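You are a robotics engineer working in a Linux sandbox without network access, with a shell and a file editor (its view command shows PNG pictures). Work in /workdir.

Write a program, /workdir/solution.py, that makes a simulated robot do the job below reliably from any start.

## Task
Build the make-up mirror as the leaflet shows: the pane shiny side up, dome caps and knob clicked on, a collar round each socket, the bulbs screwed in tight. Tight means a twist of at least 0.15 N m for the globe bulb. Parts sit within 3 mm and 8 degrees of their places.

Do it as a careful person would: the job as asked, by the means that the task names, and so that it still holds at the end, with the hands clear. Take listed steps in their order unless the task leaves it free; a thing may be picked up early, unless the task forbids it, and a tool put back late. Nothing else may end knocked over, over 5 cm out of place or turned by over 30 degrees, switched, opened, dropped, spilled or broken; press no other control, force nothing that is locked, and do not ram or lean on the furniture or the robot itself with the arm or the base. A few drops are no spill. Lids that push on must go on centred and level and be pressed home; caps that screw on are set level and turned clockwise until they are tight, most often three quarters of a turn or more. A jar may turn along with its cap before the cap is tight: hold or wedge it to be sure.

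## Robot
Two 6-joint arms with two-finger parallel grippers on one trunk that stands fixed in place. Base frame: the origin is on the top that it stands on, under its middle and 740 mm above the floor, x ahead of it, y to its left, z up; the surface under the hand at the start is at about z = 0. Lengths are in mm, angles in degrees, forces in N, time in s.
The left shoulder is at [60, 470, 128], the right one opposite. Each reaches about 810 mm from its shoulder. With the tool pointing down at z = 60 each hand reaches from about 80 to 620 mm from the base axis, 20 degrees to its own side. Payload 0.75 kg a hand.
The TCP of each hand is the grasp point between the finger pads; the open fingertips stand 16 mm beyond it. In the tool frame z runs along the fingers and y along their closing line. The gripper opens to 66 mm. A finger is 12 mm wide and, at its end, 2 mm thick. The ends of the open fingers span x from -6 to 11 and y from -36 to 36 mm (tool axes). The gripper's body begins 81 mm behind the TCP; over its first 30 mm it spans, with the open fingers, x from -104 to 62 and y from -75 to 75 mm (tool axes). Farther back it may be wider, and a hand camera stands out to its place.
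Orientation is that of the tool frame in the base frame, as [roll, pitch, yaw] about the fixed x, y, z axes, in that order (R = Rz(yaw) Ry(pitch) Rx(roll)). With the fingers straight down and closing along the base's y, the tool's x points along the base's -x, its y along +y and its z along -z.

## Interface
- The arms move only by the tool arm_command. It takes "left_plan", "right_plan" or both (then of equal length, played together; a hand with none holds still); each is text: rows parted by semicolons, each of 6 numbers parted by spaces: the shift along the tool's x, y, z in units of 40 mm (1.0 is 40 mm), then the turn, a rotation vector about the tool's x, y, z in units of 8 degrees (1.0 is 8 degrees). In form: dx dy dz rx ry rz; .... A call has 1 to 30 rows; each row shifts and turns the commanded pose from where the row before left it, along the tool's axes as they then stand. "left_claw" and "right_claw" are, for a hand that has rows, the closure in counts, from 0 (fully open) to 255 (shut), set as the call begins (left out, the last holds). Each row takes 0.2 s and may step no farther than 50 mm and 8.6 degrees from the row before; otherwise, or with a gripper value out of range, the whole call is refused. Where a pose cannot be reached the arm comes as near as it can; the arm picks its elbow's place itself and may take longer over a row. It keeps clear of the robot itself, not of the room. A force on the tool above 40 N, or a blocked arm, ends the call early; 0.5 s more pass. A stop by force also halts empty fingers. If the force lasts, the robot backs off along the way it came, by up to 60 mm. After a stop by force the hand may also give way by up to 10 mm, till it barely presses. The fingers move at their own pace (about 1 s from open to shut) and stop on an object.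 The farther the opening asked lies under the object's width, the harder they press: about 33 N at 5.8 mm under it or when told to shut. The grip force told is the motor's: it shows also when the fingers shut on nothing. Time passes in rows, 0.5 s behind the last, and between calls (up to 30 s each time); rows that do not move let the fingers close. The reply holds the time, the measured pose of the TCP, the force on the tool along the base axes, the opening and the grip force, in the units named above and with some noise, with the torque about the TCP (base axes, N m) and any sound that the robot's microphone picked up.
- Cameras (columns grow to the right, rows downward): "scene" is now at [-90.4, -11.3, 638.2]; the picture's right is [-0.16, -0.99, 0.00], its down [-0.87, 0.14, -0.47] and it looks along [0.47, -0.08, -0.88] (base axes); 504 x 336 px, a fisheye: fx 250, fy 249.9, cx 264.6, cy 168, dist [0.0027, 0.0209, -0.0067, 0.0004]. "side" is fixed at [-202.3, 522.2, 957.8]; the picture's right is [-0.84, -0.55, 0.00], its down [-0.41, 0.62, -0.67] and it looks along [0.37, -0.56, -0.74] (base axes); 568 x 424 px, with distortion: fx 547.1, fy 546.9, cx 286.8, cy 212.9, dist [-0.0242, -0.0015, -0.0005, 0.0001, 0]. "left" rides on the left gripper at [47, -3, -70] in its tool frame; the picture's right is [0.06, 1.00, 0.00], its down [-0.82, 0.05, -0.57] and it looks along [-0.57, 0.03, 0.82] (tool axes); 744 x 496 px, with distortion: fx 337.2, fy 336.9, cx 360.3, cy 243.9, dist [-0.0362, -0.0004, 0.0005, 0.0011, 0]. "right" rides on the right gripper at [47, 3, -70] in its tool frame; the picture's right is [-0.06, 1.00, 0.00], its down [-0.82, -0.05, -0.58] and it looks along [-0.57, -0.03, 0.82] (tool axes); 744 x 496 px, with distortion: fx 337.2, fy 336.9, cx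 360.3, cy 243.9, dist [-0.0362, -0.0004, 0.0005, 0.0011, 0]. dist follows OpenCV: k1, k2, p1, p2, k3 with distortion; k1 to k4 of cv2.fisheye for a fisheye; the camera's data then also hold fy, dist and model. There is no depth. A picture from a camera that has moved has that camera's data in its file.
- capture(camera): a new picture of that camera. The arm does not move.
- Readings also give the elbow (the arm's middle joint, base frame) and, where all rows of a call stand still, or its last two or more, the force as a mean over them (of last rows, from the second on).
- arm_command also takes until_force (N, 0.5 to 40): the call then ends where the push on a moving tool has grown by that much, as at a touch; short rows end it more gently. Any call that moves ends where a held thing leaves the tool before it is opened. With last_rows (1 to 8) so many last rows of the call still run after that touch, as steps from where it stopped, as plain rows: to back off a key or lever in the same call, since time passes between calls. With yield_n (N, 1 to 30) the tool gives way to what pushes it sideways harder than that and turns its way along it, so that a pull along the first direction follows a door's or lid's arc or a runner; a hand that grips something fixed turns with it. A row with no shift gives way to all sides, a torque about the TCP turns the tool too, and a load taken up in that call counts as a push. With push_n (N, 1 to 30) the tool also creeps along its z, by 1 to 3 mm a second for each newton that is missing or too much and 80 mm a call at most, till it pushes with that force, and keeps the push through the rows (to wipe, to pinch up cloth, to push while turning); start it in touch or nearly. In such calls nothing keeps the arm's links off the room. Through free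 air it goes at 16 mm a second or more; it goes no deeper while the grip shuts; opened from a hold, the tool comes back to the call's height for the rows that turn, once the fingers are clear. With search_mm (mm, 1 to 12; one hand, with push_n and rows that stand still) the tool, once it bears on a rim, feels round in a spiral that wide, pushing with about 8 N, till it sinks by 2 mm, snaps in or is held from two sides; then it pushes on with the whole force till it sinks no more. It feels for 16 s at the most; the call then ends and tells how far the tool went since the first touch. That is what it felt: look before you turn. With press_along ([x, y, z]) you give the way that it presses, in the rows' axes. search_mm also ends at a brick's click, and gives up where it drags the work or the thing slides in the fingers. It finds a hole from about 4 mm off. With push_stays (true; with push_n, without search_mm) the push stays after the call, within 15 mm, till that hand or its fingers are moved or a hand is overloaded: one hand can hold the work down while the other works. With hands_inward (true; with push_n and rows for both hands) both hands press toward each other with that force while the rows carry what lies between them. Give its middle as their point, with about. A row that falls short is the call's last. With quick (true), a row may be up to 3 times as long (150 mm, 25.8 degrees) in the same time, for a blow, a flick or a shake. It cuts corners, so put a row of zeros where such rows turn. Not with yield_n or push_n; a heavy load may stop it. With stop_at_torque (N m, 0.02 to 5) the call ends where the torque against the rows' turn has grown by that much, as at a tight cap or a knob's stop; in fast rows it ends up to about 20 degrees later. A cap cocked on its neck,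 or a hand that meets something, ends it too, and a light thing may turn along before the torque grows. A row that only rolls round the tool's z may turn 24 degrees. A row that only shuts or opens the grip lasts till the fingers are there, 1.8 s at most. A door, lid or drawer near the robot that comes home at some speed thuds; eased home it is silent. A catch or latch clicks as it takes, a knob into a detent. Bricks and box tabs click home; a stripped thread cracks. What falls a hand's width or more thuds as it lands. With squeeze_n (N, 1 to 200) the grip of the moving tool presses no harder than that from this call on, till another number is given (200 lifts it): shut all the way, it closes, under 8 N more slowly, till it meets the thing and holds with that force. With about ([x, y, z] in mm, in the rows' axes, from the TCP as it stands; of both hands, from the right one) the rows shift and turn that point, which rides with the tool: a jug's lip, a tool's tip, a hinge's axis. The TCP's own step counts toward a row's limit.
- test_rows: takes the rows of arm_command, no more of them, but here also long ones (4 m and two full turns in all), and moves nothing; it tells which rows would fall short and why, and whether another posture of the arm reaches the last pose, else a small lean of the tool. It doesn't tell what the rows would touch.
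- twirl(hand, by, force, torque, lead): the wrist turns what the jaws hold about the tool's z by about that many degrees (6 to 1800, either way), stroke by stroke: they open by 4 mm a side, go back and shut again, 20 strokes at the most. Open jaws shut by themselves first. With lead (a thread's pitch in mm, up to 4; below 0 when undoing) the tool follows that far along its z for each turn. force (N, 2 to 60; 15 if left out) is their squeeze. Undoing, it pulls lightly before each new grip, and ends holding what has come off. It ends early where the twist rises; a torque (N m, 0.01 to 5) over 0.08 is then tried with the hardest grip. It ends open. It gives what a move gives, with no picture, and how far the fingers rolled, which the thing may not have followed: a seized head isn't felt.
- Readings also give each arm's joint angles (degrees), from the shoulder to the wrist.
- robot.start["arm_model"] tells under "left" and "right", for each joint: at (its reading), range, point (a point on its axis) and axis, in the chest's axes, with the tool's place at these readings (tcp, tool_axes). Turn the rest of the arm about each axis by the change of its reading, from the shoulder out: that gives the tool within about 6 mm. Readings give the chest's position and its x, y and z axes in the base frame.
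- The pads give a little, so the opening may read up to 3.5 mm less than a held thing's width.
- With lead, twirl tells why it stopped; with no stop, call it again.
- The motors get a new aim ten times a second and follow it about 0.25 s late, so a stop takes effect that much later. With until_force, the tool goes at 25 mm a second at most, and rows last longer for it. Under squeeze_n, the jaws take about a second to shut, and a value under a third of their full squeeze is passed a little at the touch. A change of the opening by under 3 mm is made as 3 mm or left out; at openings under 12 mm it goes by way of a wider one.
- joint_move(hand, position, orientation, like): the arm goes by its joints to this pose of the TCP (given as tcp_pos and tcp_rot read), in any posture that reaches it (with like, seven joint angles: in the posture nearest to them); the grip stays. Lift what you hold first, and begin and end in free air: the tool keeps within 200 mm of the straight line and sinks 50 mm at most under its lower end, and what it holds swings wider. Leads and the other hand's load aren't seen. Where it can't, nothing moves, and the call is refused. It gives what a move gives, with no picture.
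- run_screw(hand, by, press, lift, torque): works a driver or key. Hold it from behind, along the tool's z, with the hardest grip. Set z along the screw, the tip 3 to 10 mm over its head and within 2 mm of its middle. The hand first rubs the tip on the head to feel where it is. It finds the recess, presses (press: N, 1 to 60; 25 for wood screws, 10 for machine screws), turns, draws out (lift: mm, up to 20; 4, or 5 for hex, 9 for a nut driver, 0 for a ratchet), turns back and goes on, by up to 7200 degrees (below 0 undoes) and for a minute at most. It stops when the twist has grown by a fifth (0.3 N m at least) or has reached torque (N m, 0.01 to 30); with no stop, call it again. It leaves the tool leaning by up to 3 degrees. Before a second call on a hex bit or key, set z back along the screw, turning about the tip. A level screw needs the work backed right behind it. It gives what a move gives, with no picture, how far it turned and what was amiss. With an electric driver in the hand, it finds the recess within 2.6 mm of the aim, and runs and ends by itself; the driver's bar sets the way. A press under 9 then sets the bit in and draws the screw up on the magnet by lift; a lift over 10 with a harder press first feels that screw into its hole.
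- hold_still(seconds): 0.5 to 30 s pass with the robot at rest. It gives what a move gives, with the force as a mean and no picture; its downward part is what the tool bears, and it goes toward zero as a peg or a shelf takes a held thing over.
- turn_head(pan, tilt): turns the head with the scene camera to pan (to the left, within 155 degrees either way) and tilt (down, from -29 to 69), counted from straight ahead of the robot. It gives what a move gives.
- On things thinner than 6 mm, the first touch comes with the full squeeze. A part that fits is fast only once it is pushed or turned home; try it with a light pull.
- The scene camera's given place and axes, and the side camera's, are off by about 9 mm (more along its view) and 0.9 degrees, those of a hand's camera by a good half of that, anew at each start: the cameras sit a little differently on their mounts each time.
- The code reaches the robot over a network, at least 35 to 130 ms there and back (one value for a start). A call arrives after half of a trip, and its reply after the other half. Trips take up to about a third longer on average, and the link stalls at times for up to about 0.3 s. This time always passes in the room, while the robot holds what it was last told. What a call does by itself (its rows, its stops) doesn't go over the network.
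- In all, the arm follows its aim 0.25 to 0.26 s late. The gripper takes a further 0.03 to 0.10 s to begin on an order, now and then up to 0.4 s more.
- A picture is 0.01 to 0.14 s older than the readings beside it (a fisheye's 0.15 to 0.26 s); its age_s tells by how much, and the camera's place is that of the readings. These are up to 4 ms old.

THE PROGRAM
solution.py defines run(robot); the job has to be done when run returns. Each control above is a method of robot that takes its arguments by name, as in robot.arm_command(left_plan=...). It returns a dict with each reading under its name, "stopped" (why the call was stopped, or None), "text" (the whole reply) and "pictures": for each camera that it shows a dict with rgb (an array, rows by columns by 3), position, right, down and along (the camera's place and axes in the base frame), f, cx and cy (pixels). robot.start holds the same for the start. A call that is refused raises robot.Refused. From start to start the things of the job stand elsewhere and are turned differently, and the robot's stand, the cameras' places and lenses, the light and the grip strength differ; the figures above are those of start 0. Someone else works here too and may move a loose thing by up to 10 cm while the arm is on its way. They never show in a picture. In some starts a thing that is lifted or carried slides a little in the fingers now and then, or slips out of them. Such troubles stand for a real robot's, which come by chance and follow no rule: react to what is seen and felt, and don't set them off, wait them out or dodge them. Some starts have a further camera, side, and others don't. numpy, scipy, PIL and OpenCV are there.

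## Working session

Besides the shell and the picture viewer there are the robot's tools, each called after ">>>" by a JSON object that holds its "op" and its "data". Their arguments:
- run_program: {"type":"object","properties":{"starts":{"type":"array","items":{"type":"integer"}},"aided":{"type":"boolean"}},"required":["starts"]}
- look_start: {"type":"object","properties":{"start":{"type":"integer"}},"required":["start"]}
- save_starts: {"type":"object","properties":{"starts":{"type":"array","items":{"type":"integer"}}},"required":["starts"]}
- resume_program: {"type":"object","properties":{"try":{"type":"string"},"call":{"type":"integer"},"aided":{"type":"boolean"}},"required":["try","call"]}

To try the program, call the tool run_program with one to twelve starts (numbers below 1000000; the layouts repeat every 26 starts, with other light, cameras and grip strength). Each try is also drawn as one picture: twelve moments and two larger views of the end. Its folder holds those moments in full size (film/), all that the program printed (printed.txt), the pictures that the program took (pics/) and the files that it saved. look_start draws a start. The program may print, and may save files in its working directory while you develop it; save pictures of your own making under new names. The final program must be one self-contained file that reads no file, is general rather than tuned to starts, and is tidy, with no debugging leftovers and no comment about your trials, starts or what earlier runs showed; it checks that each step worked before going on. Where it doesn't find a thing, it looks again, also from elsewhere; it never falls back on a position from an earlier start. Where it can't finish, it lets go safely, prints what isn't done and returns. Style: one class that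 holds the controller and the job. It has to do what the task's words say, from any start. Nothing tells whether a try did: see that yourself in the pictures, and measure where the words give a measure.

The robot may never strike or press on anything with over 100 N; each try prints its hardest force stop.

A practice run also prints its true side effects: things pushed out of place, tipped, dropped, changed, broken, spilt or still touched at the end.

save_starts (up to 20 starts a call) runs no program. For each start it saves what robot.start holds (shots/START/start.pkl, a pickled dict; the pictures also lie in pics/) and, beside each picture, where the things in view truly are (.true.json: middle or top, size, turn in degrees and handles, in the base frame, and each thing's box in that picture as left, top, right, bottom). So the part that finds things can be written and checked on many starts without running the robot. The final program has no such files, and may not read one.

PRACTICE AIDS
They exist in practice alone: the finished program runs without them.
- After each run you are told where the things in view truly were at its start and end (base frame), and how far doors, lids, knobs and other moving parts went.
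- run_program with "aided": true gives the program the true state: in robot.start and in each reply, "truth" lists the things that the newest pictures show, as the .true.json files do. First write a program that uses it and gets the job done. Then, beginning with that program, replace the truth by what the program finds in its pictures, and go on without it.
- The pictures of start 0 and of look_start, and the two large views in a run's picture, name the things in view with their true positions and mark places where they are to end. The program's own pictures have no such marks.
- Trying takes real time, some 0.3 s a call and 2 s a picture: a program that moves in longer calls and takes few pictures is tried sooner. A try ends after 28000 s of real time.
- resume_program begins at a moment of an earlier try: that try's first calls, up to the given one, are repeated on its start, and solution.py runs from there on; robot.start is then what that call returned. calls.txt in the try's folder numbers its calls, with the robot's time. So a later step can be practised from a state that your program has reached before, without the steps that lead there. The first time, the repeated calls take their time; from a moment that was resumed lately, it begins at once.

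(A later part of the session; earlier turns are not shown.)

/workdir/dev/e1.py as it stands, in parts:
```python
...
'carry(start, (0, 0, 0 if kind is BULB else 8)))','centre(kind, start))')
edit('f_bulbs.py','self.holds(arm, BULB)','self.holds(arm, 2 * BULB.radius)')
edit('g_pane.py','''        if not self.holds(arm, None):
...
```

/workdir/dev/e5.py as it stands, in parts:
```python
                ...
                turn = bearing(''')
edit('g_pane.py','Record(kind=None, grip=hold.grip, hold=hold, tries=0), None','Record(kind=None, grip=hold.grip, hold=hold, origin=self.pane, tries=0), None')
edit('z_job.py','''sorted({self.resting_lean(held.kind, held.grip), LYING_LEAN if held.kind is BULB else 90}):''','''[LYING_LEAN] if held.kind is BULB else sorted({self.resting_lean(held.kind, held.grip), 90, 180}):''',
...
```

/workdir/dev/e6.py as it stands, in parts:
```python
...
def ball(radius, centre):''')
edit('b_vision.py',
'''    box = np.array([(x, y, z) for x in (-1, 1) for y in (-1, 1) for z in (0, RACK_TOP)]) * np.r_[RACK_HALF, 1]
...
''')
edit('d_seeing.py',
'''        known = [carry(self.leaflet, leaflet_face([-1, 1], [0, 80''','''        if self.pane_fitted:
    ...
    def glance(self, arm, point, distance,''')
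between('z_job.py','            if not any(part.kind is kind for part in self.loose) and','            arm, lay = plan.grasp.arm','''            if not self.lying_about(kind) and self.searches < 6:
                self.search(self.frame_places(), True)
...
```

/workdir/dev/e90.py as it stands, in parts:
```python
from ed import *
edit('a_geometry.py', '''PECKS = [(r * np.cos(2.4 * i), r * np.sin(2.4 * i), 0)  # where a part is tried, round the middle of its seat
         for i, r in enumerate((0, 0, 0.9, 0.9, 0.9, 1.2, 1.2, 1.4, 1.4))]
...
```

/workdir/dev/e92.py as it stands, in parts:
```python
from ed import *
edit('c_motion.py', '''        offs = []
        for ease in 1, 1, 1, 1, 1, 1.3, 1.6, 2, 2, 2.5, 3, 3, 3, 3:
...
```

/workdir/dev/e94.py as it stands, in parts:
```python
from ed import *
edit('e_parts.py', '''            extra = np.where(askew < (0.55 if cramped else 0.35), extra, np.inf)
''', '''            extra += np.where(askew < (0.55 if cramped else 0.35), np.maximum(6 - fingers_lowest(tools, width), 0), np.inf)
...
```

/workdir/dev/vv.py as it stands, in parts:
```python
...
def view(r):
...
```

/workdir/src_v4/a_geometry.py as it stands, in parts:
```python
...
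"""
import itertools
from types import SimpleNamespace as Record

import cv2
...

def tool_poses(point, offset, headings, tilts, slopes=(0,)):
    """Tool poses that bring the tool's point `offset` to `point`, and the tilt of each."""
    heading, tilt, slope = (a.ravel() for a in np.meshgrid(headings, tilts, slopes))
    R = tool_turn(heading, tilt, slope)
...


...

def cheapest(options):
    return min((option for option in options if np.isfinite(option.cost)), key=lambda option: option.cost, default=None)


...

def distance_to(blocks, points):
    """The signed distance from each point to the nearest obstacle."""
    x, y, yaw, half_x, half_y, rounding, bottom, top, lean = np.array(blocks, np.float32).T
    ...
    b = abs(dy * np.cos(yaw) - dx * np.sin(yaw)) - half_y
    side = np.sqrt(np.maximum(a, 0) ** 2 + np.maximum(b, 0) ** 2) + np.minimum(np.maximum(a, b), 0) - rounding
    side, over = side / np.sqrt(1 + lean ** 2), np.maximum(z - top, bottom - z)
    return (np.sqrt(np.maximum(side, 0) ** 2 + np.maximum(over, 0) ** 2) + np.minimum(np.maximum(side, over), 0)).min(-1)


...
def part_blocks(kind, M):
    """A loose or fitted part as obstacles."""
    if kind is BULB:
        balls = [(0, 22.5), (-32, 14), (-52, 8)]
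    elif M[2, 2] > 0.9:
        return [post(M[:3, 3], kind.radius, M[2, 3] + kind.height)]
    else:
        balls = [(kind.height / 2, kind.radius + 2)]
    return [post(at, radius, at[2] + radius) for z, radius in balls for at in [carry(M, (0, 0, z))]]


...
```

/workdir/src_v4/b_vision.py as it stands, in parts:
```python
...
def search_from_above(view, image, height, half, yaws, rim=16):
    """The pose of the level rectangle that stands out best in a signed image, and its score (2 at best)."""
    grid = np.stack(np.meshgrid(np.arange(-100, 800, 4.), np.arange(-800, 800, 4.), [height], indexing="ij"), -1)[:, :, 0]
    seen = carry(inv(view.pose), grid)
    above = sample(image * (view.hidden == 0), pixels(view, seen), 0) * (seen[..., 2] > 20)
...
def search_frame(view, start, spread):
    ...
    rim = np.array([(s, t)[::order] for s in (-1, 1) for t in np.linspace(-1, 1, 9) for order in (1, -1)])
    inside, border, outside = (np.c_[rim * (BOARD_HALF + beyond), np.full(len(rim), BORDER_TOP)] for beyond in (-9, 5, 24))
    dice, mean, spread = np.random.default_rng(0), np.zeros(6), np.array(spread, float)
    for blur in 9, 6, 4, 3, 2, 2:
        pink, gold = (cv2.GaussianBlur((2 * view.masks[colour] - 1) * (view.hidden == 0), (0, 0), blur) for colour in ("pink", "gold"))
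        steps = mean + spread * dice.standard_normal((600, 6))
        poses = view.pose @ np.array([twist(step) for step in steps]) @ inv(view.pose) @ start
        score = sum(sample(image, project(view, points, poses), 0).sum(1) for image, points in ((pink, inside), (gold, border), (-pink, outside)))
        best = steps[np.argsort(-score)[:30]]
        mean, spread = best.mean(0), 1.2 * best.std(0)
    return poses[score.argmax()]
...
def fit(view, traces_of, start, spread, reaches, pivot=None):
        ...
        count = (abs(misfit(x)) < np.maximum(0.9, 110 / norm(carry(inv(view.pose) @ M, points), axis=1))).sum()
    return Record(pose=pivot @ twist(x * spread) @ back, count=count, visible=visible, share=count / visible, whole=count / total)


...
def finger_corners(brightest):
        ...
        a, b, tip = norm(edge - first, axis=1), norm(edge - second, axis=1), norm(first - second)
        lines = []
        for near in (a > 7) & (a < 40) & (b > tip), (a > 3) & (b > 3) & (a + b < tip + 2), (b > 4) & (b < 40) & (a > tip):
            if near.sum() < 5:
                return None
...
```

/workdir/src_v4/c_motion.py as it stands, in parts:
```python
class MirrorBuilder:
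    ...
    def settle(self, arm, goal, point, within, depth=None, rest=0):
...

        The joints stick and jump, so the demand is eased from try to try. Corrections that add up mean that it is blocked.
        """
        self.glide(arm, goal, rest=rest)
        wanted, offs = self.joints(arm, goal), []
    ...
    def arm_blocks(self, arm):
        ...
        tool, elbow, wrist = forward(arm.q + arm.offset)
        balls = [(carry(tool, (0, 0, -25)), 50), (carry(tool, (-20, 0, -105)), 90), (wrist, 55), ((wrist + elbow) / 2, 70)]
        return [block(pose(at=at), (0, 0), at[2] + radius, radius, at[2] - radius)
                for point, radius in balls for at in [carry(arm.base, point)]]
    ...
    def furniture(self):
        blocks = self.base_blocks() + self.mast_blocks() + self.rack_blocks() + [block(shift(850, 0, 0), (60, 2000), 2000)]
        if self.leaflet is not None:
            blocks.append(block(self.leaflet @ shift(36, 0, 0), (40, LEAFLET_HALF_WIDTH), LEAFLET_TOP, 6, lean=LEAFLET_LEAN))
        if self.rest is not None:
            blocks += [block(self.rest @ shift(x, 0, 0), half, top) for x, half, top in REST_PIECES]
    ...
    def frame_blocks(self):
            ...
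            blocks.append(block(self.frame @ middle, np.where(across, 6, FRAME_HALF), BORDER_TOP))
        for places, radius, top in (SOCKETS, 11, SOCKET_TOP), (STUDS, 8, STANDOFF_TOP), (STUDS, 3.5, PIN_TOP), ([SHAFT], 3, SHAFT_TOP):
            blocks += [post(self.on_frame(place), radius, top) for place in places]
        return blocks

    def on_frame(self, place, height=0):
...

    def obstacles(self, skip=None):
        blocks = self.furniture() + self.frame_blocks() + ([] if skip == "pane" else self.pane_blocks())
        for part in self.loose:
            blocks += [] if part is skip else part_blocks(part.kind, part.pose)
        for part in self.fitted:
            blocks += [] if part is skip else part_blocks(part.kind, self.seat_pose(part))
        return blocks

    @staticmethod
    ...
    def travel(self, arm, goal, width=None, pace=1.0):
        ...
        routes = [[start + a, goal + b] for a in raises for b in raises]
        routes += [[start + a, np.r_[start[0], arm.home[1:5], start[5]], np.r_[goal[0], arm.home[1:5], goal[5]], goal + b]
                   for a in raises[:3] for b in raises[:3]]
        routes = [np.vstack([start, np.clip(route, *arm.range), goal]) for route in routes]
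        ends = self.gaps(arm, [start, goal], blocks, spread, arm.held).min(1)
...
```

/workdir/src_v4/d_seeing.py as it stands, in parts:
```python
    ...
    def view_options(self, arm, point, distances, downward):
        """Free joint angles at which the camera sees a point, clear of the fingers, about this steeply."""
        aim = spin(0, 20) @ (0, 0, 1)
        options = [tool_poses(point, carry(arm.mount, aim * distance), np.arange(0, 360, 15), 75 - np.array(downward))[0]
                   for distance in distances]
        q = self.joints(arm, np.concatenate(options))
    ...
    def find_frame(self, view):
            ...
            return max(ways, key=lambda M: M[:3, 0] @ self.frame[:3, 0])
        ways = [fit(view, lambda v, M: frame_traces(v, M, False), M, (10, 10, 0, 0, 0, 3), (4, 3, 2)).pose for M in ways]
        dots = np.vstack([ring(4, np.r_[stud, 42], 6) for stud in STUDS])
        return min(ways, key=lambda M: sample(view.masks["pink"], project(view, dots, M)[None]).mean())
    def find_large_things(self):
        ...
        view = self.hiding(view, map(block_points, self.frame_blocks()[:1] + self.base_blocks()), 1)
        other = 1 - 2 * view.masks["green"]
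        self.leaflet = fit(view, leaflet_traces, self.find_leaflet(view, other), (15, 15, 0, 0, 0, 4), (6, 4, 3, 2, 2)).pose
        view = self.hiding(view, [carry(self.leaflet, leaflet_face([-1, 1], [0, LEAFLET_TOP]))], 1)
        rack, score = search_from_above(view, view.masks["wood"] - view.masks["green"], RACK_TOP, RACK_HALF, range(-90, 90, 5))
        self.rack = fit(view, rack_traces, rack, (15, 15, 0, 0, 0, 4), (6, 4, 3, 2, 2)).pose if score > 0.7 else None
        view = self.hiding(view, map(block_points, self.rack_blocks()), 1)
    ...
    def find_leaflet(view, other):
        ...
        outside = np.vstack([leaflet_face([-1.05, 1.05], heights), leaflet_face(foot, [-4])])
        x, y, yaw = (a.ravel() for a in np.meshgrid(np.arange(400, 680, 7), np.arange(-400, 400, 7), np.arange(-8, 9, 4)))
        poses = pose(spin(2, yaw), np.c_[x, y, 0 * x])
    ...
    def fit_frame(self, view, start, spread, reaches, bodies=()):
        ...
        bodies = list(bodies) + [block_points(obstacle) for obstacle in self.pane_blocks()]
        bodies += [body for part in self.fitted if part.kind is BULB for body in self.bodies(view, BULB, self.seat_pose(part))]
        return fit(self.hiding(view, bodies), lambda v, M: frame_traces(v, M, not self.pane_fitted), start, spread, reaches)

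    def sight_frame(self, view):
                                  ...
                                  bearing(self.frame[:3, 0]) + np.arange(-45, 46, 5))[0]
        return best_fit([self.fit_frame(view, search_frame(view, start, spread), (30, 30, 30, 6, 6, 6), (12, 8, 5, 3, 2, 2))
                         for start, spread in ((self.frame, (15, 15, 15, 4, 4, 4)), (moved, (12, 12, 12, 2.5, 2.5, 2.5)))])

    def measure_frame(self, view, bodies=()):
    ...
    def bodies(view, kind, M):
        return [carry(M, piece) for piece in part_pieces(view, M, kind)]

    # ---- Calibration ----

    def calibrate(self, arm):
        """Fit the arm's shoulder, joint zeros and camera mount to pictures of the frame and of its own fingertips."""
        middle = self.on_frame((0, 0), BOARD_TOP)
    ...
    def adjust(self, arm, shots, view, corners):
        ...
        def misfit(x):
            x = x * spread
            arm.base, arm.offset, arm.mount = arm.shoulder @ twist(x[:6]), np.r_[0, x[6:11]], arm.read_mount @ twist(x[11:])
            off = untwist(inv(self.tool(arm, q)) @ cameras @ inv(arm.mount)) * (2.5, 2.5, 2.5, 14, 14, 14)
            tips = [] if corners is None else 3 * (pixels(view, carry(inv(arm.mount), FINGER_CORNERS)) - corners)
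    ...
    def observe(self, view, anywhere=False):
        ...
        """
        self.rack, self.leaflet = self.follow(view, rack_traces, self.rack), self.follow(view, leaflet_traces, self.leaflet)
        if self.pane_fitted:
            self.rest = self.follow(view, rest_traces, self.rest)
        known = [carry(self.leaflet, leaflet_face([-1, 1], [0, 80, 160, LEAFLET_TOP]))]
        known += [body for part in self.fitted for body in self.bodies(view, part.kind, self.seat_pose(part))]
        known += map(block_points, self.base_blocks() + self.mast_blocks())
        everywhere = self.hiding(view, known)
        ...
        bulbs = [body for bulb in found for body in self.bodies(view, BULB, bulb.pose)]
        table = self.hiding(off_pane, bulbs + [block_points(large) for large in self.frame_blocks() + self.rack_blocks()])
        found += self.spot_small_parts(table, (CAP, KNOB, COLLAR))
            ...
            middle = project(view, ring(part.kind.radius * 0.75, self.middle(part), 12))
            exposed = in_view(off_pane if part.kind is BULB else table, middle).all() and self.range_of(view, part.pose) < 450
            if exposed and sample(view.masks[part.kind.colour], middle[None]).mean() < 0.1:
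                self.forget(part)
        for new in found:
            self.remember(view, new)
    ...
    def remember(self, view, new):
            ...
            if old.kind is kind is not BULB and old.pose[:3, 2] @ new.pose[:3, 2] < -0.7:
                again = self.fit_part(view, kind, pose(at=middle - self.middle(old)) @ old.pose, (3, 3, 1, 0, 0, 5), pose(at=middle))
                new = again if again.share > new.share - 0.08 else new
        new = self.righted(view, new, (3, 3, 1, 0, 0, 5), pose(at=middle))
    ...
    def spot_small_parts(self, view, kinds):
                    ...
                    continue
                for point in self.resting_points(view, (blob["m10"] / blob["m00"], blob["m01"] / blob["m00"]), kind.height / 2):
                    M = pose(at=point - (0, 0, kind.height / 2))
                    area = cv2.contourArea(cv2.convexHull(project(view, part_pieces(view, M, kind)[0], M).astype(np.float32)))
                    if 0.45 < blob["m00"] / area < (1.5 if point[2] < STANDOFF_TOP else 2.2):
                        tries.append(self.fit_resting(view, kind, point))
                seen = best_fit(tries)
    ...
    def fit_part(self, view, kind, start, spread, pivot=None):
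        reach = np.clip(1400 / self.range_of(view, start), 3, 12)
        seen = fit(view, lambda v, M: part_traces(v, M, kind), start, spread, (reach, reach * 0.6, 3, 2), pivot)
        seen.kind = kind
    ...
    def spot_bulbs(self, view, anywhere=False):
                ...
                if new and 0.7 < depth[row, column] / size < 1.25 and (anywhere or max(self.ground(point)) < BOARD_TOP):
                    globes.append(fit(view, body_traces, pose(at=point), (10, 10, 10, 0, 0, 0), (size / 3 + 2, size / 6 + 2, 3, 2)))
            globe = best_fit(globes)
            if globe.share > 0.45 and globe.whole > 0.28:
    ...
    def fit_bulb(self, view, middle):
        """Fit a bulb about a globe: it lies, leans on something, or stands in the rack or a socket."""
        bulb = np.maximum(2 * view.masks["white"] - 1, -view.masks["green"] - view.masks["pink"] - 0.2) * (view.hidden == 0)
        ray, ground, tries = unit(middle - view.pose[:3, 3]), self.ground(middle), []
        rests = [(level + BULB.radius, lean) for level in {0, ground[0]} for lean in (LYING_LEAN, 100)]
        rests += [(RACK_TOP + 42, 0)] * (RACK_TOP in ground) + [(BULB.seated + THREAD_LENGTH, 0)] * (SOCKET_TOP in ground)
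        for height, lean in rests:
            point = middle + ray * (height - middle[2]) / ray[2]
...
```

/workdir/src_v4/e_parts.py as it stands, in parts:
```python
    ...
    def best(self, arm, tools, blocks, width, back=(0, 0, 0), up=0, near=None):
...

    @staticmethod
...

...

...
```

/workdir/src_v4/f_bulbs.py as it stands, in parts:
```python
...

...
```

```bash
cd /workdir; python build.py final; cp mirror.py tmp/mirror_before.py; cd dev; cat h.py replay.py; cat > e95.py <<'EOF'
from ed import *
edit('a_geometry.py',
'''    return (np.sqrt(np.maximum(side, 0) ** 2 + np.maximum(over, 0) ** 2) + np.minimum(np.maximum(side, over), 0)).min(-1)
''','''    return combined(side, over).min(-1)
''',
'''    side = np.sqrt(np.maximum(a, 0) ** 2 + np.maximum(b, 0) ** 2) + np.minimum(np.maximum(a, b), 0) - rounding
    side, over = side / np.sqrt(1 + lean ** 2), np.maximum(z - top, bottom - z)
''','''    side, over = (combined(a, b) - rounding) / np.sqrt(1 + lean ** 2), np.maximum(z - top, bottom - z)
''',
'''def distance_to(blocks, points):
''','''def combined(a, b):
    """The signed distance to a corner, from those to its two faces."""
    return np.sqrt(np.maximum(a, 0) ** 2 + np.maximum(b, 0) ** 2) + np.minimum(np.maximum(a, b), 0)


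def distance_to(blocks, points):
''',
'''def tool_poses(point, offset, headings, tilts, slopes=(0,)):
''','''def all_of(*values):
    """Every combination of these values, as one array for each."""
    return [grid.ravel() for grid in np.meshgrid(*values)]


def tool_poses(point, offset, headings, tilts, slopes=(0,)):
''',
'''(a.ravel() for a in np.meshgrid(headings, tilts, slopes))''','''all_of(headings, tilts, slopes)''')
edit('b_vision.py',
'''    grid = np.stack(np.meshgrid(np.arange(-100, 800, 4.), np.arange(-800, 800, 4.), [height], indexing="ij"), -1)[:, :, 0]
''','''    x, y = np.meshgrid(np.arange(-100, 800, 4.), np.arange(-800, 800, 4.), indexing="ij")
    grid = np.stack([x, y, np.full_like(x, height)], -1)
''',
'''    inside, border, outside = (np.c_[rim * (BOARD_HALF + beyond), np.full(len(rim), BORDER_TOP)] for beyond in (-9, 5, 24))
''','''    inside, border, outside = (np.c_[rim * (BOARD_HALF + out), np.full(len(rim), BORDER_TOP)] for out in (-9, 5, 24))
''',
'''        pink, gold = (cv2.GaussianBlur((2 * view.masks[colour] - 1) * (view.hidden == 0), (0, 0), blur) for colour in ("pink", "gold"))
''','''        pink, gold = (cv2.GaussianBlur((2 * view.masks[colour] - 1) * (view.hidden == 0), (0, 0), blur)
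                      for colour in ("pink", "gold"))
''',
'''.sum(1) for image, points in ((pink, inside), (gold, border), (-pink, outside)))
''','''.sum(1)
                    for image, points in ((pink, inside), (gold, border), (-pink, outside)))
''',
'''    return Record(pose=pivot @ twist(x * spread) @ back, count=count, visible=visible, share=count / visible, whole=count / total)
''','''    M = pivot @ twist(x * spread) @ back
    return Record(pose=M, count=count, visible=visible, share=count / visible, whole=count / total)
''',
'''        lines = []
        for near in (a > 7) & (a < 40) & (b > tip), (a > 3) & (b > 3) & (a + b < tip + 2), (b > 4) & (b < 40) & (a > tip):
''','''        outer, inner = (a > 7) & (a < 40) & (b > tip), (b > 4) & (b < 40) & (a > tip)
        lines = []
        for near in outer, (a > 3) & (b > 3) & (a + b < tip + 2), inner:
''')
edit('c_motion.py',
'''        The joints stick and jump, so the demand is eased from try to try. Corrections that add up mean that it is blocked.
''','''        The joints stick and jump, so the demand is eased from try to try.
        Corrections that add up mean that the hand is blocked.
''',
'''        balls = [(carry(tool, (0, 0, -25)), 50), (carry(tool, (-20, 0, -105)), 90), (wrist, 55), ((wrist + elbow) / 2, 70)]
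''','''        fingers, body = carry(tool, [(0, 0, -25), (-20, 0, -105)])
        balls = [(fingers, 50), (body, 90), (wrist, 55), ((wrist + elbow) / 2, 70)]
''',
'''        blocks = self.base_blocks() + self.mast_blocks() + self.rack_blocks() + [block(shift(850, 0, 0), (60, 2000), 2000)]
''','''        wall = block(shift(850, 0, 0), (60, 2000), 2000)
        blocks = self.base_blocks() + self.mast_blocks() + self.rack_blocks() + [wall]
''',
'''            blocks.append(block(self.leaflet @ shift(36, 0, 0), (40, LEAFLET_HALF_WIDTH), LEAFLET_TOP, 6, lean=LEAFLET_LEAN))
''','''            middle = self.leaflet @ shift(36, 0, 0)
            blocks.append(block(middle, (40, LEAFLET_HALF_WIDTH), LEAFLET_TOP, 6, lean=LEAFLET_LEAN))
''',
'''        for places, radius, top in (SOCKETS, 11, SOCKET_TOP), (STUDS, 8, STANDOFF_TOP), (STUDS, 3.5, PIN_TOP), ([SHAFT], 3, SHAFT_TOP):
            blocks += [post(self.on_frame(place), radius, top) for place in places]
        return blocks
''','''        posts = (SOCKETS, 11, SOCKET_TOP), (STUDS, 8, STANDOFF_TOP), (STUDS, 3.5, PIN_TOP), ([SHAFT], 3, SHAFT_TOP)
        return blocks + [post(self.on_frame(place), radius, top) for places, radius, top in posts for place in places]
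''',
'''        routes += [[start + a, np.r_[start[0], arm.home[1:5], start[5]], np.r_[goal[0], arm.home[1:5], goal[5]], goal + b]
                   for a in raises[:3] for b in raises[:3]]
''','''        drawn_in = [np.r_[end[0], arm.home[1:5], end[5]] for end in (start, goal)]
        routes += [[start + a, *drawn_in, goal + b] for a in raises[:3] for b in raises[:3]]
''')
edit('d_seeing.py',
'''        aim = spin(0, 20) @ (0, 0, 1)
        options = [tool_poses(point, carry(arm.mount, aim * distance), np.arange(0, 360, 15), 75 - np.array(downward))[0]
''','''        aim, tilts = spin(0, 20) @ (0, 0, 1), 75 - np.array(downward)
        options = [tool_poses(point, carry(arm.mount, aim * distance), range(0, 360, 15), tilts)[0]
''',
'''        ways = [fit(view, lambda v, M: frame_traces(v, M, False), M, (10, 10, 0, 0, 0, 3), (4, 3, 2)).pose for M in ways]
''','''        ways = [fit(view, partial(frame_traces, bare=False), M, (10, 10, 0, 0, 0, 3), (4, 3, 2)).pose for M in ways]
''',
'''        other = 1 - 2 * view.masks["green"]
        self.leaflet = fit(view, leaflet_traces, self.find_leaflet(view, other), (15, 15, 0, 0, 0, 4), (6, 4, 3, 2, 2)).pose
''','''        other, wood = 1 - 2 * view.masks["green"], view.masks["wood"] - view.masks["green"]
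        spread, reaches = (15, 15, 0, 0, 0, 4), (6, 4, 3, 2, 2)
        self.leaflet = fit(view, leaflet_traces, self.find_leaflet(view, other), spread, reaches).pose
''',
'''search_from_above(view, view.masks["wood"] - view.masks["green"], RACK_TOP''','''search_from_above(view, wood, RACK_TOP''',
'''rack, (15, 15, 0, 0, 0, 4), (6, 4, 3, 2, 2)).pose''','''rack, spread, reaches).pose''',
'''(a.ravel() for a in np.meshgrid(np.arange(400, 680, 7), np.arange(-400, 400, 7), np.arange(-8, 9, 4)))''','''all_of(range(400, 680, 7), range(-400, 400, 7), range(-8, 9, 4))''',
'''        bodies += [body for part in self.fitted if part.kind is BULB for body in self.bodies(view, BULB, self.seat_pose(part))]
        return fit(self.hiding(view, bodies), lambda v, M: frame_traces(v, M, not self.pane_fitted), start, spread, reaches)
''','''        bodies += self.fitted_bodies(view, [BULB])
        return fit(self.hiding(view, bodies), partial(frame_traces, bare=not self.pane_fitted), start, spread, reaches)
''',
'''        return best_fit([self.fit_frame(view, search_frame(view, start, spread), (30, 30, 30, 6, 6, 6), (12, 8, 5, 3, 2, 2))
                         for start, spread in ((self.frame, (15, 15, 15, 4, 4, 4)), (moved, (12, 12, 12, 2.5, 2.5, 2.5)))])
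''','''        starts = search_frame(view, self.frame, (15,) * 3 + (4,) * 3), search_frame(view, moved, (12,) * 3 + (2.5,) * 3)
        return best_fit([self.fit_frame(view, start, (30, 30, 30, 6, 6, 6), (12, 8, 5, 3, 2, 2)) for start in starts])
''',
'''        return [carry(M, piece) for piece in part_pieces(view, M, kind)]
''','''        return [carry(M, piece) for piece in part_pieces(view, M, kind)]

    def fitted_bodies(self, view, kinds):
        parts = [part for part in self.fitted for kind in kinds if part.kind is kind]
        return [body for part in parts for body in self.bodies(view, part.kind, self.seat_pose(part))]
''',
'''            arm.base, arm.offset, arm.mount = arm.shoulder @ twist(x[:6]), np.r_[0, x[6:11]], arm.read_mount @ twist(x[11:])
''','''            arm.base, arm.offset = arm.shoulder @ twist(x[:6]), np.r_[0, x[6:11]]
            arm.mount = arm.read_mount @ twist(x[11:])
''',
'''        self.rack, self.leaflet = self.follow(view, rack_traces, self.rack), self.follow(view, leaflet_traces, self.leaflet)
''','''        self.rack = self.follow(view, rack_traces, self.rack)
        self.leaflet = self.follow(view, leaflet_traces, self.leaflet)
''',
'''        known += [body for part in self.fitted for body in self.bodies(view, part.kind, self.seat_pose(part))]
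''','''        known += self.fitted_bodies(view, KINDS)
''',
'''bulbs + [block_points(large) for large in self.frame_blocks() + self.rack_blocks()])''','''[*bulbs, *map(block_points, self.frame_blocks() + self.rack_blocks())])''',
'''            exposed = in_view(off_pane if part.kind is BULB else table, middle).all() and self.range_of(view, part.pose) < 450
            if exposed and sample(view.masks[part.kind.colour], middle[None]).mean() < 0.1:
''','''            exposed = in_view(off_pane if part.kind is BULB else table, middle).all()
            near = self.range_of(view, part.pose) < 450
            if exposed and near and sample(view.masks[part.kind.colour], middle[None]).mean() < 0.1:
''',
'''                again = self.fit_part(view, kind, pose(at=middle - self.middle(old)) @ old.pose, (3, 3, 1, 0, 0, 5), pose(at=middle))
''','''                as_before = pose(at=middle - self.middle(old)) @ old.pose
                again = self.fit_part(view, kind, as_before, (3, 3, 1, 0, 0, 5), pose(at=middle))
''',
'''                for point in self.resting_points(view, (blob["m10"] / blob["m00"], blob["m01"] / blob["m00"]), kind.height / 2):
                    M = pose(at=point - (0, 0, kind.height / 2))
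                    area = cv2.contourArea(cv2.convexHull(project(view, part_pieces(view, M, kind)[0], M).astype(np.float32)))
                    if 0.45 < blob["m00"] / area < (1.5 if point[2] < STANDOFF_TOP else 2.2):
''','''                pixel = blob["m10"] / blob["m00"], blob["m01"] / blob["m00"]
                for point in self.resting_points(view, pixel, kind.height / 2):
                    M = pose(at=point - (0, 0, kind.height / 2))
                    hull = cv2.convexHull(project(view, part_pieces(view, M, kind)[0], M).astype(np.float32))
                    if 0.45 < blob["m00"] / cv2.contourArea(hull) < (1.5 if point[2] < STANDOFF_TOP else 2.2):
''',
'''                    globes.append(fit(view, body_traces, pose(at=point), (10, 10, 10, 0, 0, 0), (size / 3 + 2, size / 6 + 2, 3, 2)))
''','''                    reaches = size / 3 + 2, size / 6 + 2, 3, 2
                    globes.append(fit(view, body_traces, pose(at=point), (10, 10, 10, 0, 0, 0), reaches))
''',
'''        bulb = np.maximum(2 * view.masks["white"] - 1, -view.masks["green"] - view.masks["pink"] - 0.2) * (view.hidden == 0)
''','''        background = view.masks["green"] + view.masks["pink"]
        bulb = np.maximum(2 * view.masks["white"] - 1, -background - 0.2) * (view.hidden == 0)
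''',
'''        rests += [(RACK_TOP + 42, 0)] * (RACK_TOP in ground) + [(BULB.seated + THREAD_LENGTH, 0)] * (SOCKET_TOP in ground)
''','''        standing = {RACK_TOP: RACK_TOP + 42, SOCKET_TOP: BULB.seated + THREAD_LENGTH}
        rests += [(standing[level], 0) for level in ground if level in standing]
''')
edit('a_geometry.py','import itertools\n','import itertools\nfrom functools import partial\n')
edit('e_parts.py',
'''        return np.nan_to_num(cost + strain, nan=np.inf, posinf=np.inf) + self.effort(arm.q if near is None else near, q) / 4
''','''        effort = self.effort(arm.q if near is None else near, q)
        return np.nan_to_num(cost + strain, nan=np.inf, posinf=np.inf) + effort / 4
''',
'''        """Tool poses that hold a part between the fingertips, and the tilt of each; more of them where it is cramped."""
''','''        """Tool poses that hold a part between the fingertips, and the tilt of each; more where it is cramped."""
''',
'''            tools, tilts = tool_poses(part.pose[:3, 3], (3.8, 0, 7), headings, tilts, (0, -12, 12, -22, 22, -30, 30) if cramped else (0,))
''','''            slopes = (0, -12, 12, -22, 22, -30, 30) if cramped else (0,)
            tools, tilts = tool_poses(part.pose[:3, 3], (3.8, 0, 7), headings, tilts, slopes)
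''',
'''            headings = facing + np.add.outer((0, 90, 180, 270), (0, -12, 12, -24, 24) if cramped else (0, -15, 15)).ravel()
            tools, tilts = tool_poses(middle, (3.8, 0, 11.7), headings, tilts, (0, -12, 12, -22, 22) if cramped else (0,))
''','''            skews, slopes = ((0, -12, 12, -24, 24), (0, -12, 12, -22, 22)) if cramped else ((0, -15, 15), (0,))
            headings = facing + np.add.outer((0, 90, 180, 270), skews).ravel()
            tools, tilts = tool_poses(middle, (3.8, 0, 11.7), headings, tilts, slopes)
''',
'''            extra += np.where(askew < (0.55 if cramped else 0.35), np.maximum(6 - fingers_lowest(tools, width), 0), np.inf)
''','''            extra += np.maximum(6 - fingers_lowest(tools, width), 0)
            extra[askew > (0.55 if cramped else 0.35)] = np.inf
''',
'''        return sorted((Record(arm=arm, part=part, cost=cost[i], tool=tools[i], width=width,
                              grip=squared(kind, inv(tools[i]) @ part.pose)) for i in picks), key=lambda grasp: grasp.cost)
''','''        return by_cost(Record(arm=arm, part=part, cost=cost[i], tool=tools[i], width=width,
                              grip=squared(kind, inv(tools[i]) @ part.pose)) for i in picks)
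''',
'''        strays = [obstacle for other in self.loose if other is not part for obstacle in part_blocks(other.kind, other.pose)]
''','''        strays = self.loose_blocks(skip=part)
''',
'''        """How a part can be laid down from a grip, best first: bulbs lying, others upright, on their side or their top."""
''','''        """How a part can be laid down from a grip, best first: bulbs lying, others upright, sideways or overturned."""
''',
'''        usual = tool_poses(np.zeros(3), (3.8, 0, 7 if kind is BULB else 19.5), [0], (32, 44, 56) if kind is BULB else (0, 20, 40))[0]
''','''        depth, tilts = (7, (32, 44, 56)) if kind is BULB else (19.5, (0, 20, 40))
        usual = tool_poses(np.zeros(3), (3.8, 0, depth), [0], tilts)[0]
''',
'''            awkward = np.maximum(reach - 480, 0).sum(0) / 80 + np.maximum(300 - reach, 0).sum(0) / 40 + 30 / np.maximum(room, 1)
            awkward += norm(spots - self.frame[:3, 3], axis=1) / 1000
''','''            awkward = np.maximum(reach - 480, 0).sum(0) / 80 + np.maximum(300 - reach, 0).sum(0) / 40
            awkward += 30 / np.maximum(room, 1) + norm(spots - self.frame[:3, 3], axis=1) / 1000
''',
'''        """The best tool pose in which to lay a held part down at one of these places, with what fitting costs from there.
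''','''        """The best tool pose in which to lay a held part down at one of these places; its cost includes the fitting.
''',
'''        lays = sorted((lay for lay in lays if np.isfinite(lay.cost)), key=lambda lay: lay.cost)
''','''        lays = by_cost(lays)
''',
'''        hooks = [hook for arm in self.arms if kind is COLLAR and lean_of(part.pose) < 15 for hook in self.hooks(arm, part)]
''','''        hookable = kind is COLLAR and lean_of(part.pose) < 15
        hooks = [hook for arm in self.arms if hookable for hook in self.hooks(arm, part)]
''',
'''            grasp = cheapest(grasp for arm in self.arms if free for grasp in self.grasps(arm, moved, False, True))
            starts = hooks + [shove for arm in self.arms for shove in self.shoves(arm, part, direction)] if grasp else []
            for start in starts:
''','''            grasp = cheapest(grasp for arm in self.arms if free for grasp in self.grasps(arm, moved, False, True))
            if grasp is None:
                continue
            for start in hooks + [shove for arm in self.arms for shove in self.shoves(arm, part, direction)]:
''',
'''            starts = [pose(at=step * view.pose[:3, 1]) @ part.pose for step in (0, 3, -3)]
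            seen = self.fit_bulb(view, part.pose[:3, 3]) if kind is BULB else self.track(view, kind, starts, (4, 4, 2, 5, 5, 0))
''','''            if kind is BULB:
                seen = self.fit_bulb(view, part.pose[:3, 3])
            else:
                starts = [pose(at=step * view.pose[:3, 1]) @ part.pose for step in (0, 3, -3)]
                seen = self.track(view, kind, starts, (4, 4, 2, 5, 5, 0))
''',
'''        """Joint angles with the held part over its seat, drawn back so that it hides as little of the seat as may be."""
''','''        """Joint angles with the held part over its seat, drawn back so that it hides little of the seat."""
''',
'''        seen = best_fit([fit(view, lambda v, M: body_traces(v, M, kind), lifted(home, up), (0.5, 0.5, 2, 1, 1, 0), (6, 4, 3, 2))
                         for up in (0, 3, 6)])
''','''        traces = partial(body_traces, kind=kind)
        seen = best_fit([fit(view, traces, lifted(home, up), (0.5, 0.5, 2, 1, 1, 0), (6, 4, 3, 2)) for up in (0, 3, 6)])
''')
edit('d_seeing.py','lambda v, M: part_traces(v, M, kind)','partial(part_traces, kind=kind)')
edit('a_geometry.py','''def cheapest(options):
    return min((option for option in options if np.isfinite(option.cost)), key=lambda option: option.cost, default=None)
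''','''def by_cost(options):
    """The options that are possible, the cheapest first."""
    return sorted((option for option in options if np.isfinite(option.cost)), key=lambda option: option.cost)


def cheapest(options):
    return next(iter(by_cost(options)), None)
''')
edit('c_motion.py','''    def obstacles(self, skip=None):
        blocks = self.furniture() + self.frame_blocks() + ([] if skip == "pane" else self.pane_blocks())
        for part in self.loose:
            blocks += [] if part is skip else part_blocks(part.kind, part.pose)
        for part in self.fitted:
            blocks += [] if part is skip else part_blocks(part.kind, self.seat_pose(part))
        return blocks
''','''    def loose_blocks(self, skip):
        return [piece for part in self.loose if part is not skip for piece in part_blocks(part.kind, part.pose)]

    def obstacles(self, skip=None):
        """Everything that stands on the table, except one part or the "pane"."""
        blocks = self.furniture() + self.frame_blocks() + self.loose_blocks(skip)
        for part in self.fitted:
            blocks += [] if part is skip else part_blocks(part.kind, self.seat_pose(part))
        return blocks + ([] if skip == "pane" else self.pane_blocks())
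''')
edit('f_bulbs.py',
'''                    cost = 180 - lean_of(tools[0]) + 100 / (j - i) + max(55 - q[0, 2], 0) / 9 + self.effort(arm.q, q).min() / 4
''','''                    cost = strain + 100 / (j - i)
''',
'''            slope = np.degrees(tools[:, 2, 1])
''','''            slope = np.degrees(tools[:, 2, 1])
            strain = 180 - lean_of(tools[0]) + max(55 - q[0, 2], 0) / 9 + self.effort(arm.q, q).min() / 4
''',
'''(10, 6, 3, 2, 2)) for up in (0, -4, -8, 4)])''','''(10, 6, 3, 2, 2))
                         for up in (0, -4, -8, 4)])''',
'''        """See from farther off whether a bulb stands in its socket or has fallen; in doubt the socket counts as taken."""
''','''        """See from farther off whether a bulb stands in its socket or has fallen; in doubt it counts as standing."""
''',
'''        return self.command(arm, np.tile((0, 0, lead * turn / 360 / 40 / count, 0, 0, turn / 8 / count), (count, 1)), **options)
''','''        row = (0, 0, lead * turn / 360 / 40 / count, 0, 0, turn / 8 / count)
        return self.command(arm, [row] * count, **options)
''')
edit('g_pane.py',
'''            hold = Record(arm=arm, edge=pose(spin(2, 90 * side)) @ shift(-half, along, 0), half=half, span=2 * half - 19,
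                          slew=slew, flip=flip)
''','''            edge = pose(spin(2, 90 * side)) @ shift(-half, along, 0)
            hold = Record(arm=arm, edge=edge, half=half, span=2 * half - 19, slew=slew, flip=flip)
''',
'''            self.settle(arm, self.over_pins(hold, height) @ inv(arm.held.grip), carry(arm.held.grip, far.mean(0)), 0.5, 1)
''','''            grip = arm.held.grip
            self.settle(arm, self.over_pins(hold, height) @ inv(grip), carry(grip, far.mean(0)), 0.5, 1)
''',
'''(14, 8, 5, 3, 2, 2)) for up in (0, 7, 14)])''','''(14, 8, 5, 3, 2, 2))
                         for up in (0, 7, 14)])''',
'''sorted(holds, key=lambda hold: hold.cost)''','''by_cost(holds)''')
edit('z_job.py',
'''        """After a trouble: get clear, see what is still held, find the frame if it has moved, and look for what is lost."""
''','''        """After a trouble: see what is still held, get clear, find a frame that has moved, look for what is lost."""
''',
'''            going = going and self.persist(lambda: self.fit_next(kind), lambda: not self.unfinished(kind), 5 * len(kind.seats) + 12)
''','''            tries = 5 * len(kind.seats) + 12
            going = going and self.persist(partial(self.fit_next, kind), lambda: not self.unfinished(kind), tries)
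''')
EOF
python e95.py; cd ..; python build.py final; awk '{ if (length>120) print FNR":"$0 }' mirror.py
```

```text
"""harness: b,views = play(run, until=call)  -- replays a run with its own (or the current) code"""
import sys,types,io,contextlib,re; sys.path.insert(0,'/workdir/dev')
from replay import *
from numpy.linalg import inv,norm
def play(run,stop=None,current=False,quiet=True,hook=None):
    src=open(f'/workdir/runs/{run}/solution.py').read()
    if current: src=open('/workdir/mirror.py').read()+'\n'+(src[src.index('import pickle, time as _time'):] if 'import pickle, time as _time' in src else '')
    m=types.ModuleType('m'); exec(compile(src,'sol','exec'),vars(m)); R=Replay(run,stop); m.Rec=lambda r:r; m.checkpoint=lambda *a:None; import os; os.chdir('/workdir/tmp')
    box=m.Record(views=[],b=None,m=m,R=R)
    look=m.MirrorBuilder.look
    def look2(s,arm,*a,**k):
        v=look(s,arm,*a,**k); box.b=s; v.n=R.n; v.file=R.file; v.arm=arm; v.grip=arm.held and arm.held.grip.copy(); v.frame=s.frame; box.views=box.views[-3:]+[v]; return v
    m.MirrorBuilder.look=look2
    if hook: hook(m,box)
    with contextlib.redirect_stdout(io.StringIO() if quiet else sys.stdout),contextlib.redirect_stderr(io.StringIO() if quiet else sys.stderr):
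        try: m.run(R)
        except End as e: box.end=str(e)
    return box
def show(m,v,items,zoom=2,reach=2,around=None,size=300):
    im=cv2.resize(np.clip(v.image[...,::-1]-6,0,255).astype(np.uint8),None,fx=zoom,fy=zoom,interpolation=cv2.INTER_CUBIC)
    for tr,M in items:
      for points,ahead,away,colour in tr(v,M):
        if not len(points): continue
        at=m.project(v,points,M); normal=m.unit(m.project(v,ahead,M)-at)@[[0,-1],[1,0]]; normal*=np.sign((normal*(m.project(v,away,M)-at)).sum(1))[:,None]
        f,c=m.find_edges(v,at,normal,colour,reach); d=((f-at)*normal).sum(1); free=m.in_view(v,at)
        for a,dd,cc,fr in zip(at,d,c,free):
            if fr: cv2.circle(im,tuple(int(x*zoom+(zoom-1)/2+.5) for x in a),2 if zoom>1 else 1,(255,0,0) if not cc else (0,255,0) if abs(dd)<.9 else (0,0,255),-1)
    if around is not None:
        c=(m.project(v,np.asarray(around,float))*zoom).astype(int); im=im[max(c[1]-size,0):c[1]+size,max(c[0]-size,0):c[0]+size]
    return im
import sys,pickle,glob,cv2,numpy as np; sys.path[:0]=['/workdir/tmp','/workdir']
from mont import mont
np.set_printoptions(precision=2,suppress=True,linewidth=200)
def load(run):
    f=open(f'/workdir/runs/{run}/log.pkl','rb'); L=[]
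    while True:
        try: L.append(pickle.load(f))
        except EOFError: break
    pics=sorted(glob.glob(f'/workdir/runs/{run}/pics/*.png'),key=lambda p:int(p.split('/')[-1].split('_')[0]))
    n=sum(e[0]=='capture' for e in L); pics=pics[len(pics)-n:]; i=0
    for name,k,r in L:
        if name=='capture': r['file']=pics[i]; i+=1
        if name=='start':
            for p in r.get('pictures',{}).values(): p['rgb']=cv2.imdecode(p['rgb'],1)
    return L
class End(BaseException): pass
class Replay:
    class Refused(Exception): pass
    def __init__(s,run,stop=None): s.L=load(run); s.start=s.L[0][2]; s.n=0; s.time=0; s.pics=0; s.stop=stop
    def __getattr__(s,name):
        def g(**k):
            s.n+=1
            if s.n>=len(s.L) or s.n==s.stop: raise End('end')
            n,kk,r=s.L[s.n]
            if name=='arm_command' and n=='capture': s.n-=1; return s.cmd
            while name=='capture' and n=='arm_command' and s.n+1<len(s.L): s.n+=1; s.cmd=r; n,kk,r=s.L[s.n]
            if n=='arm_command': s.cmd=r
            if n!=name: raise End(f'diverged at {s.n}: {name} vs {n}')
            if 'refused' in r: raise s.Refused(r['refused'])
            s.time=r.get('time',s.time); s.last=r
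            if n=='capture':
                s.pics+=1; s.file=r['file']; c=kk['camera']; return dict(r,pictures={c:dict(r['pictures'][c],rgb=cv2.imread(r['file'])[...,::-1].copy())})
            return r
        return g
def draw(m,view,items,zoom=1,hidden=True):
    im=np.clip(view.image[...,::-1]-6,0,255).astype(np.uint8).copy()
    if hidden: cv2.drawContours(im,cv2.findContours(view.hidden,cv2.RETR_LIST,cv2.CHAIN_APPROX_NONE)[0],-1,(255,0,255),1)
    im=cv2.resize(im,None,fx=zoom,fy=zoom,interpolation=cv2.INTER_CUBIC)
    for traces,M,col in items:
        for t in traces(view,M):
            if len(t[0]):
                for u in m.project(view,t[0],M):
                    if abs(u).max()<2000: cv2.circle(im,tuple(int(round((a*zoom+(zoom-1)/2)*8)) for a in u),8,col,-1,shift=3)
    return im
```

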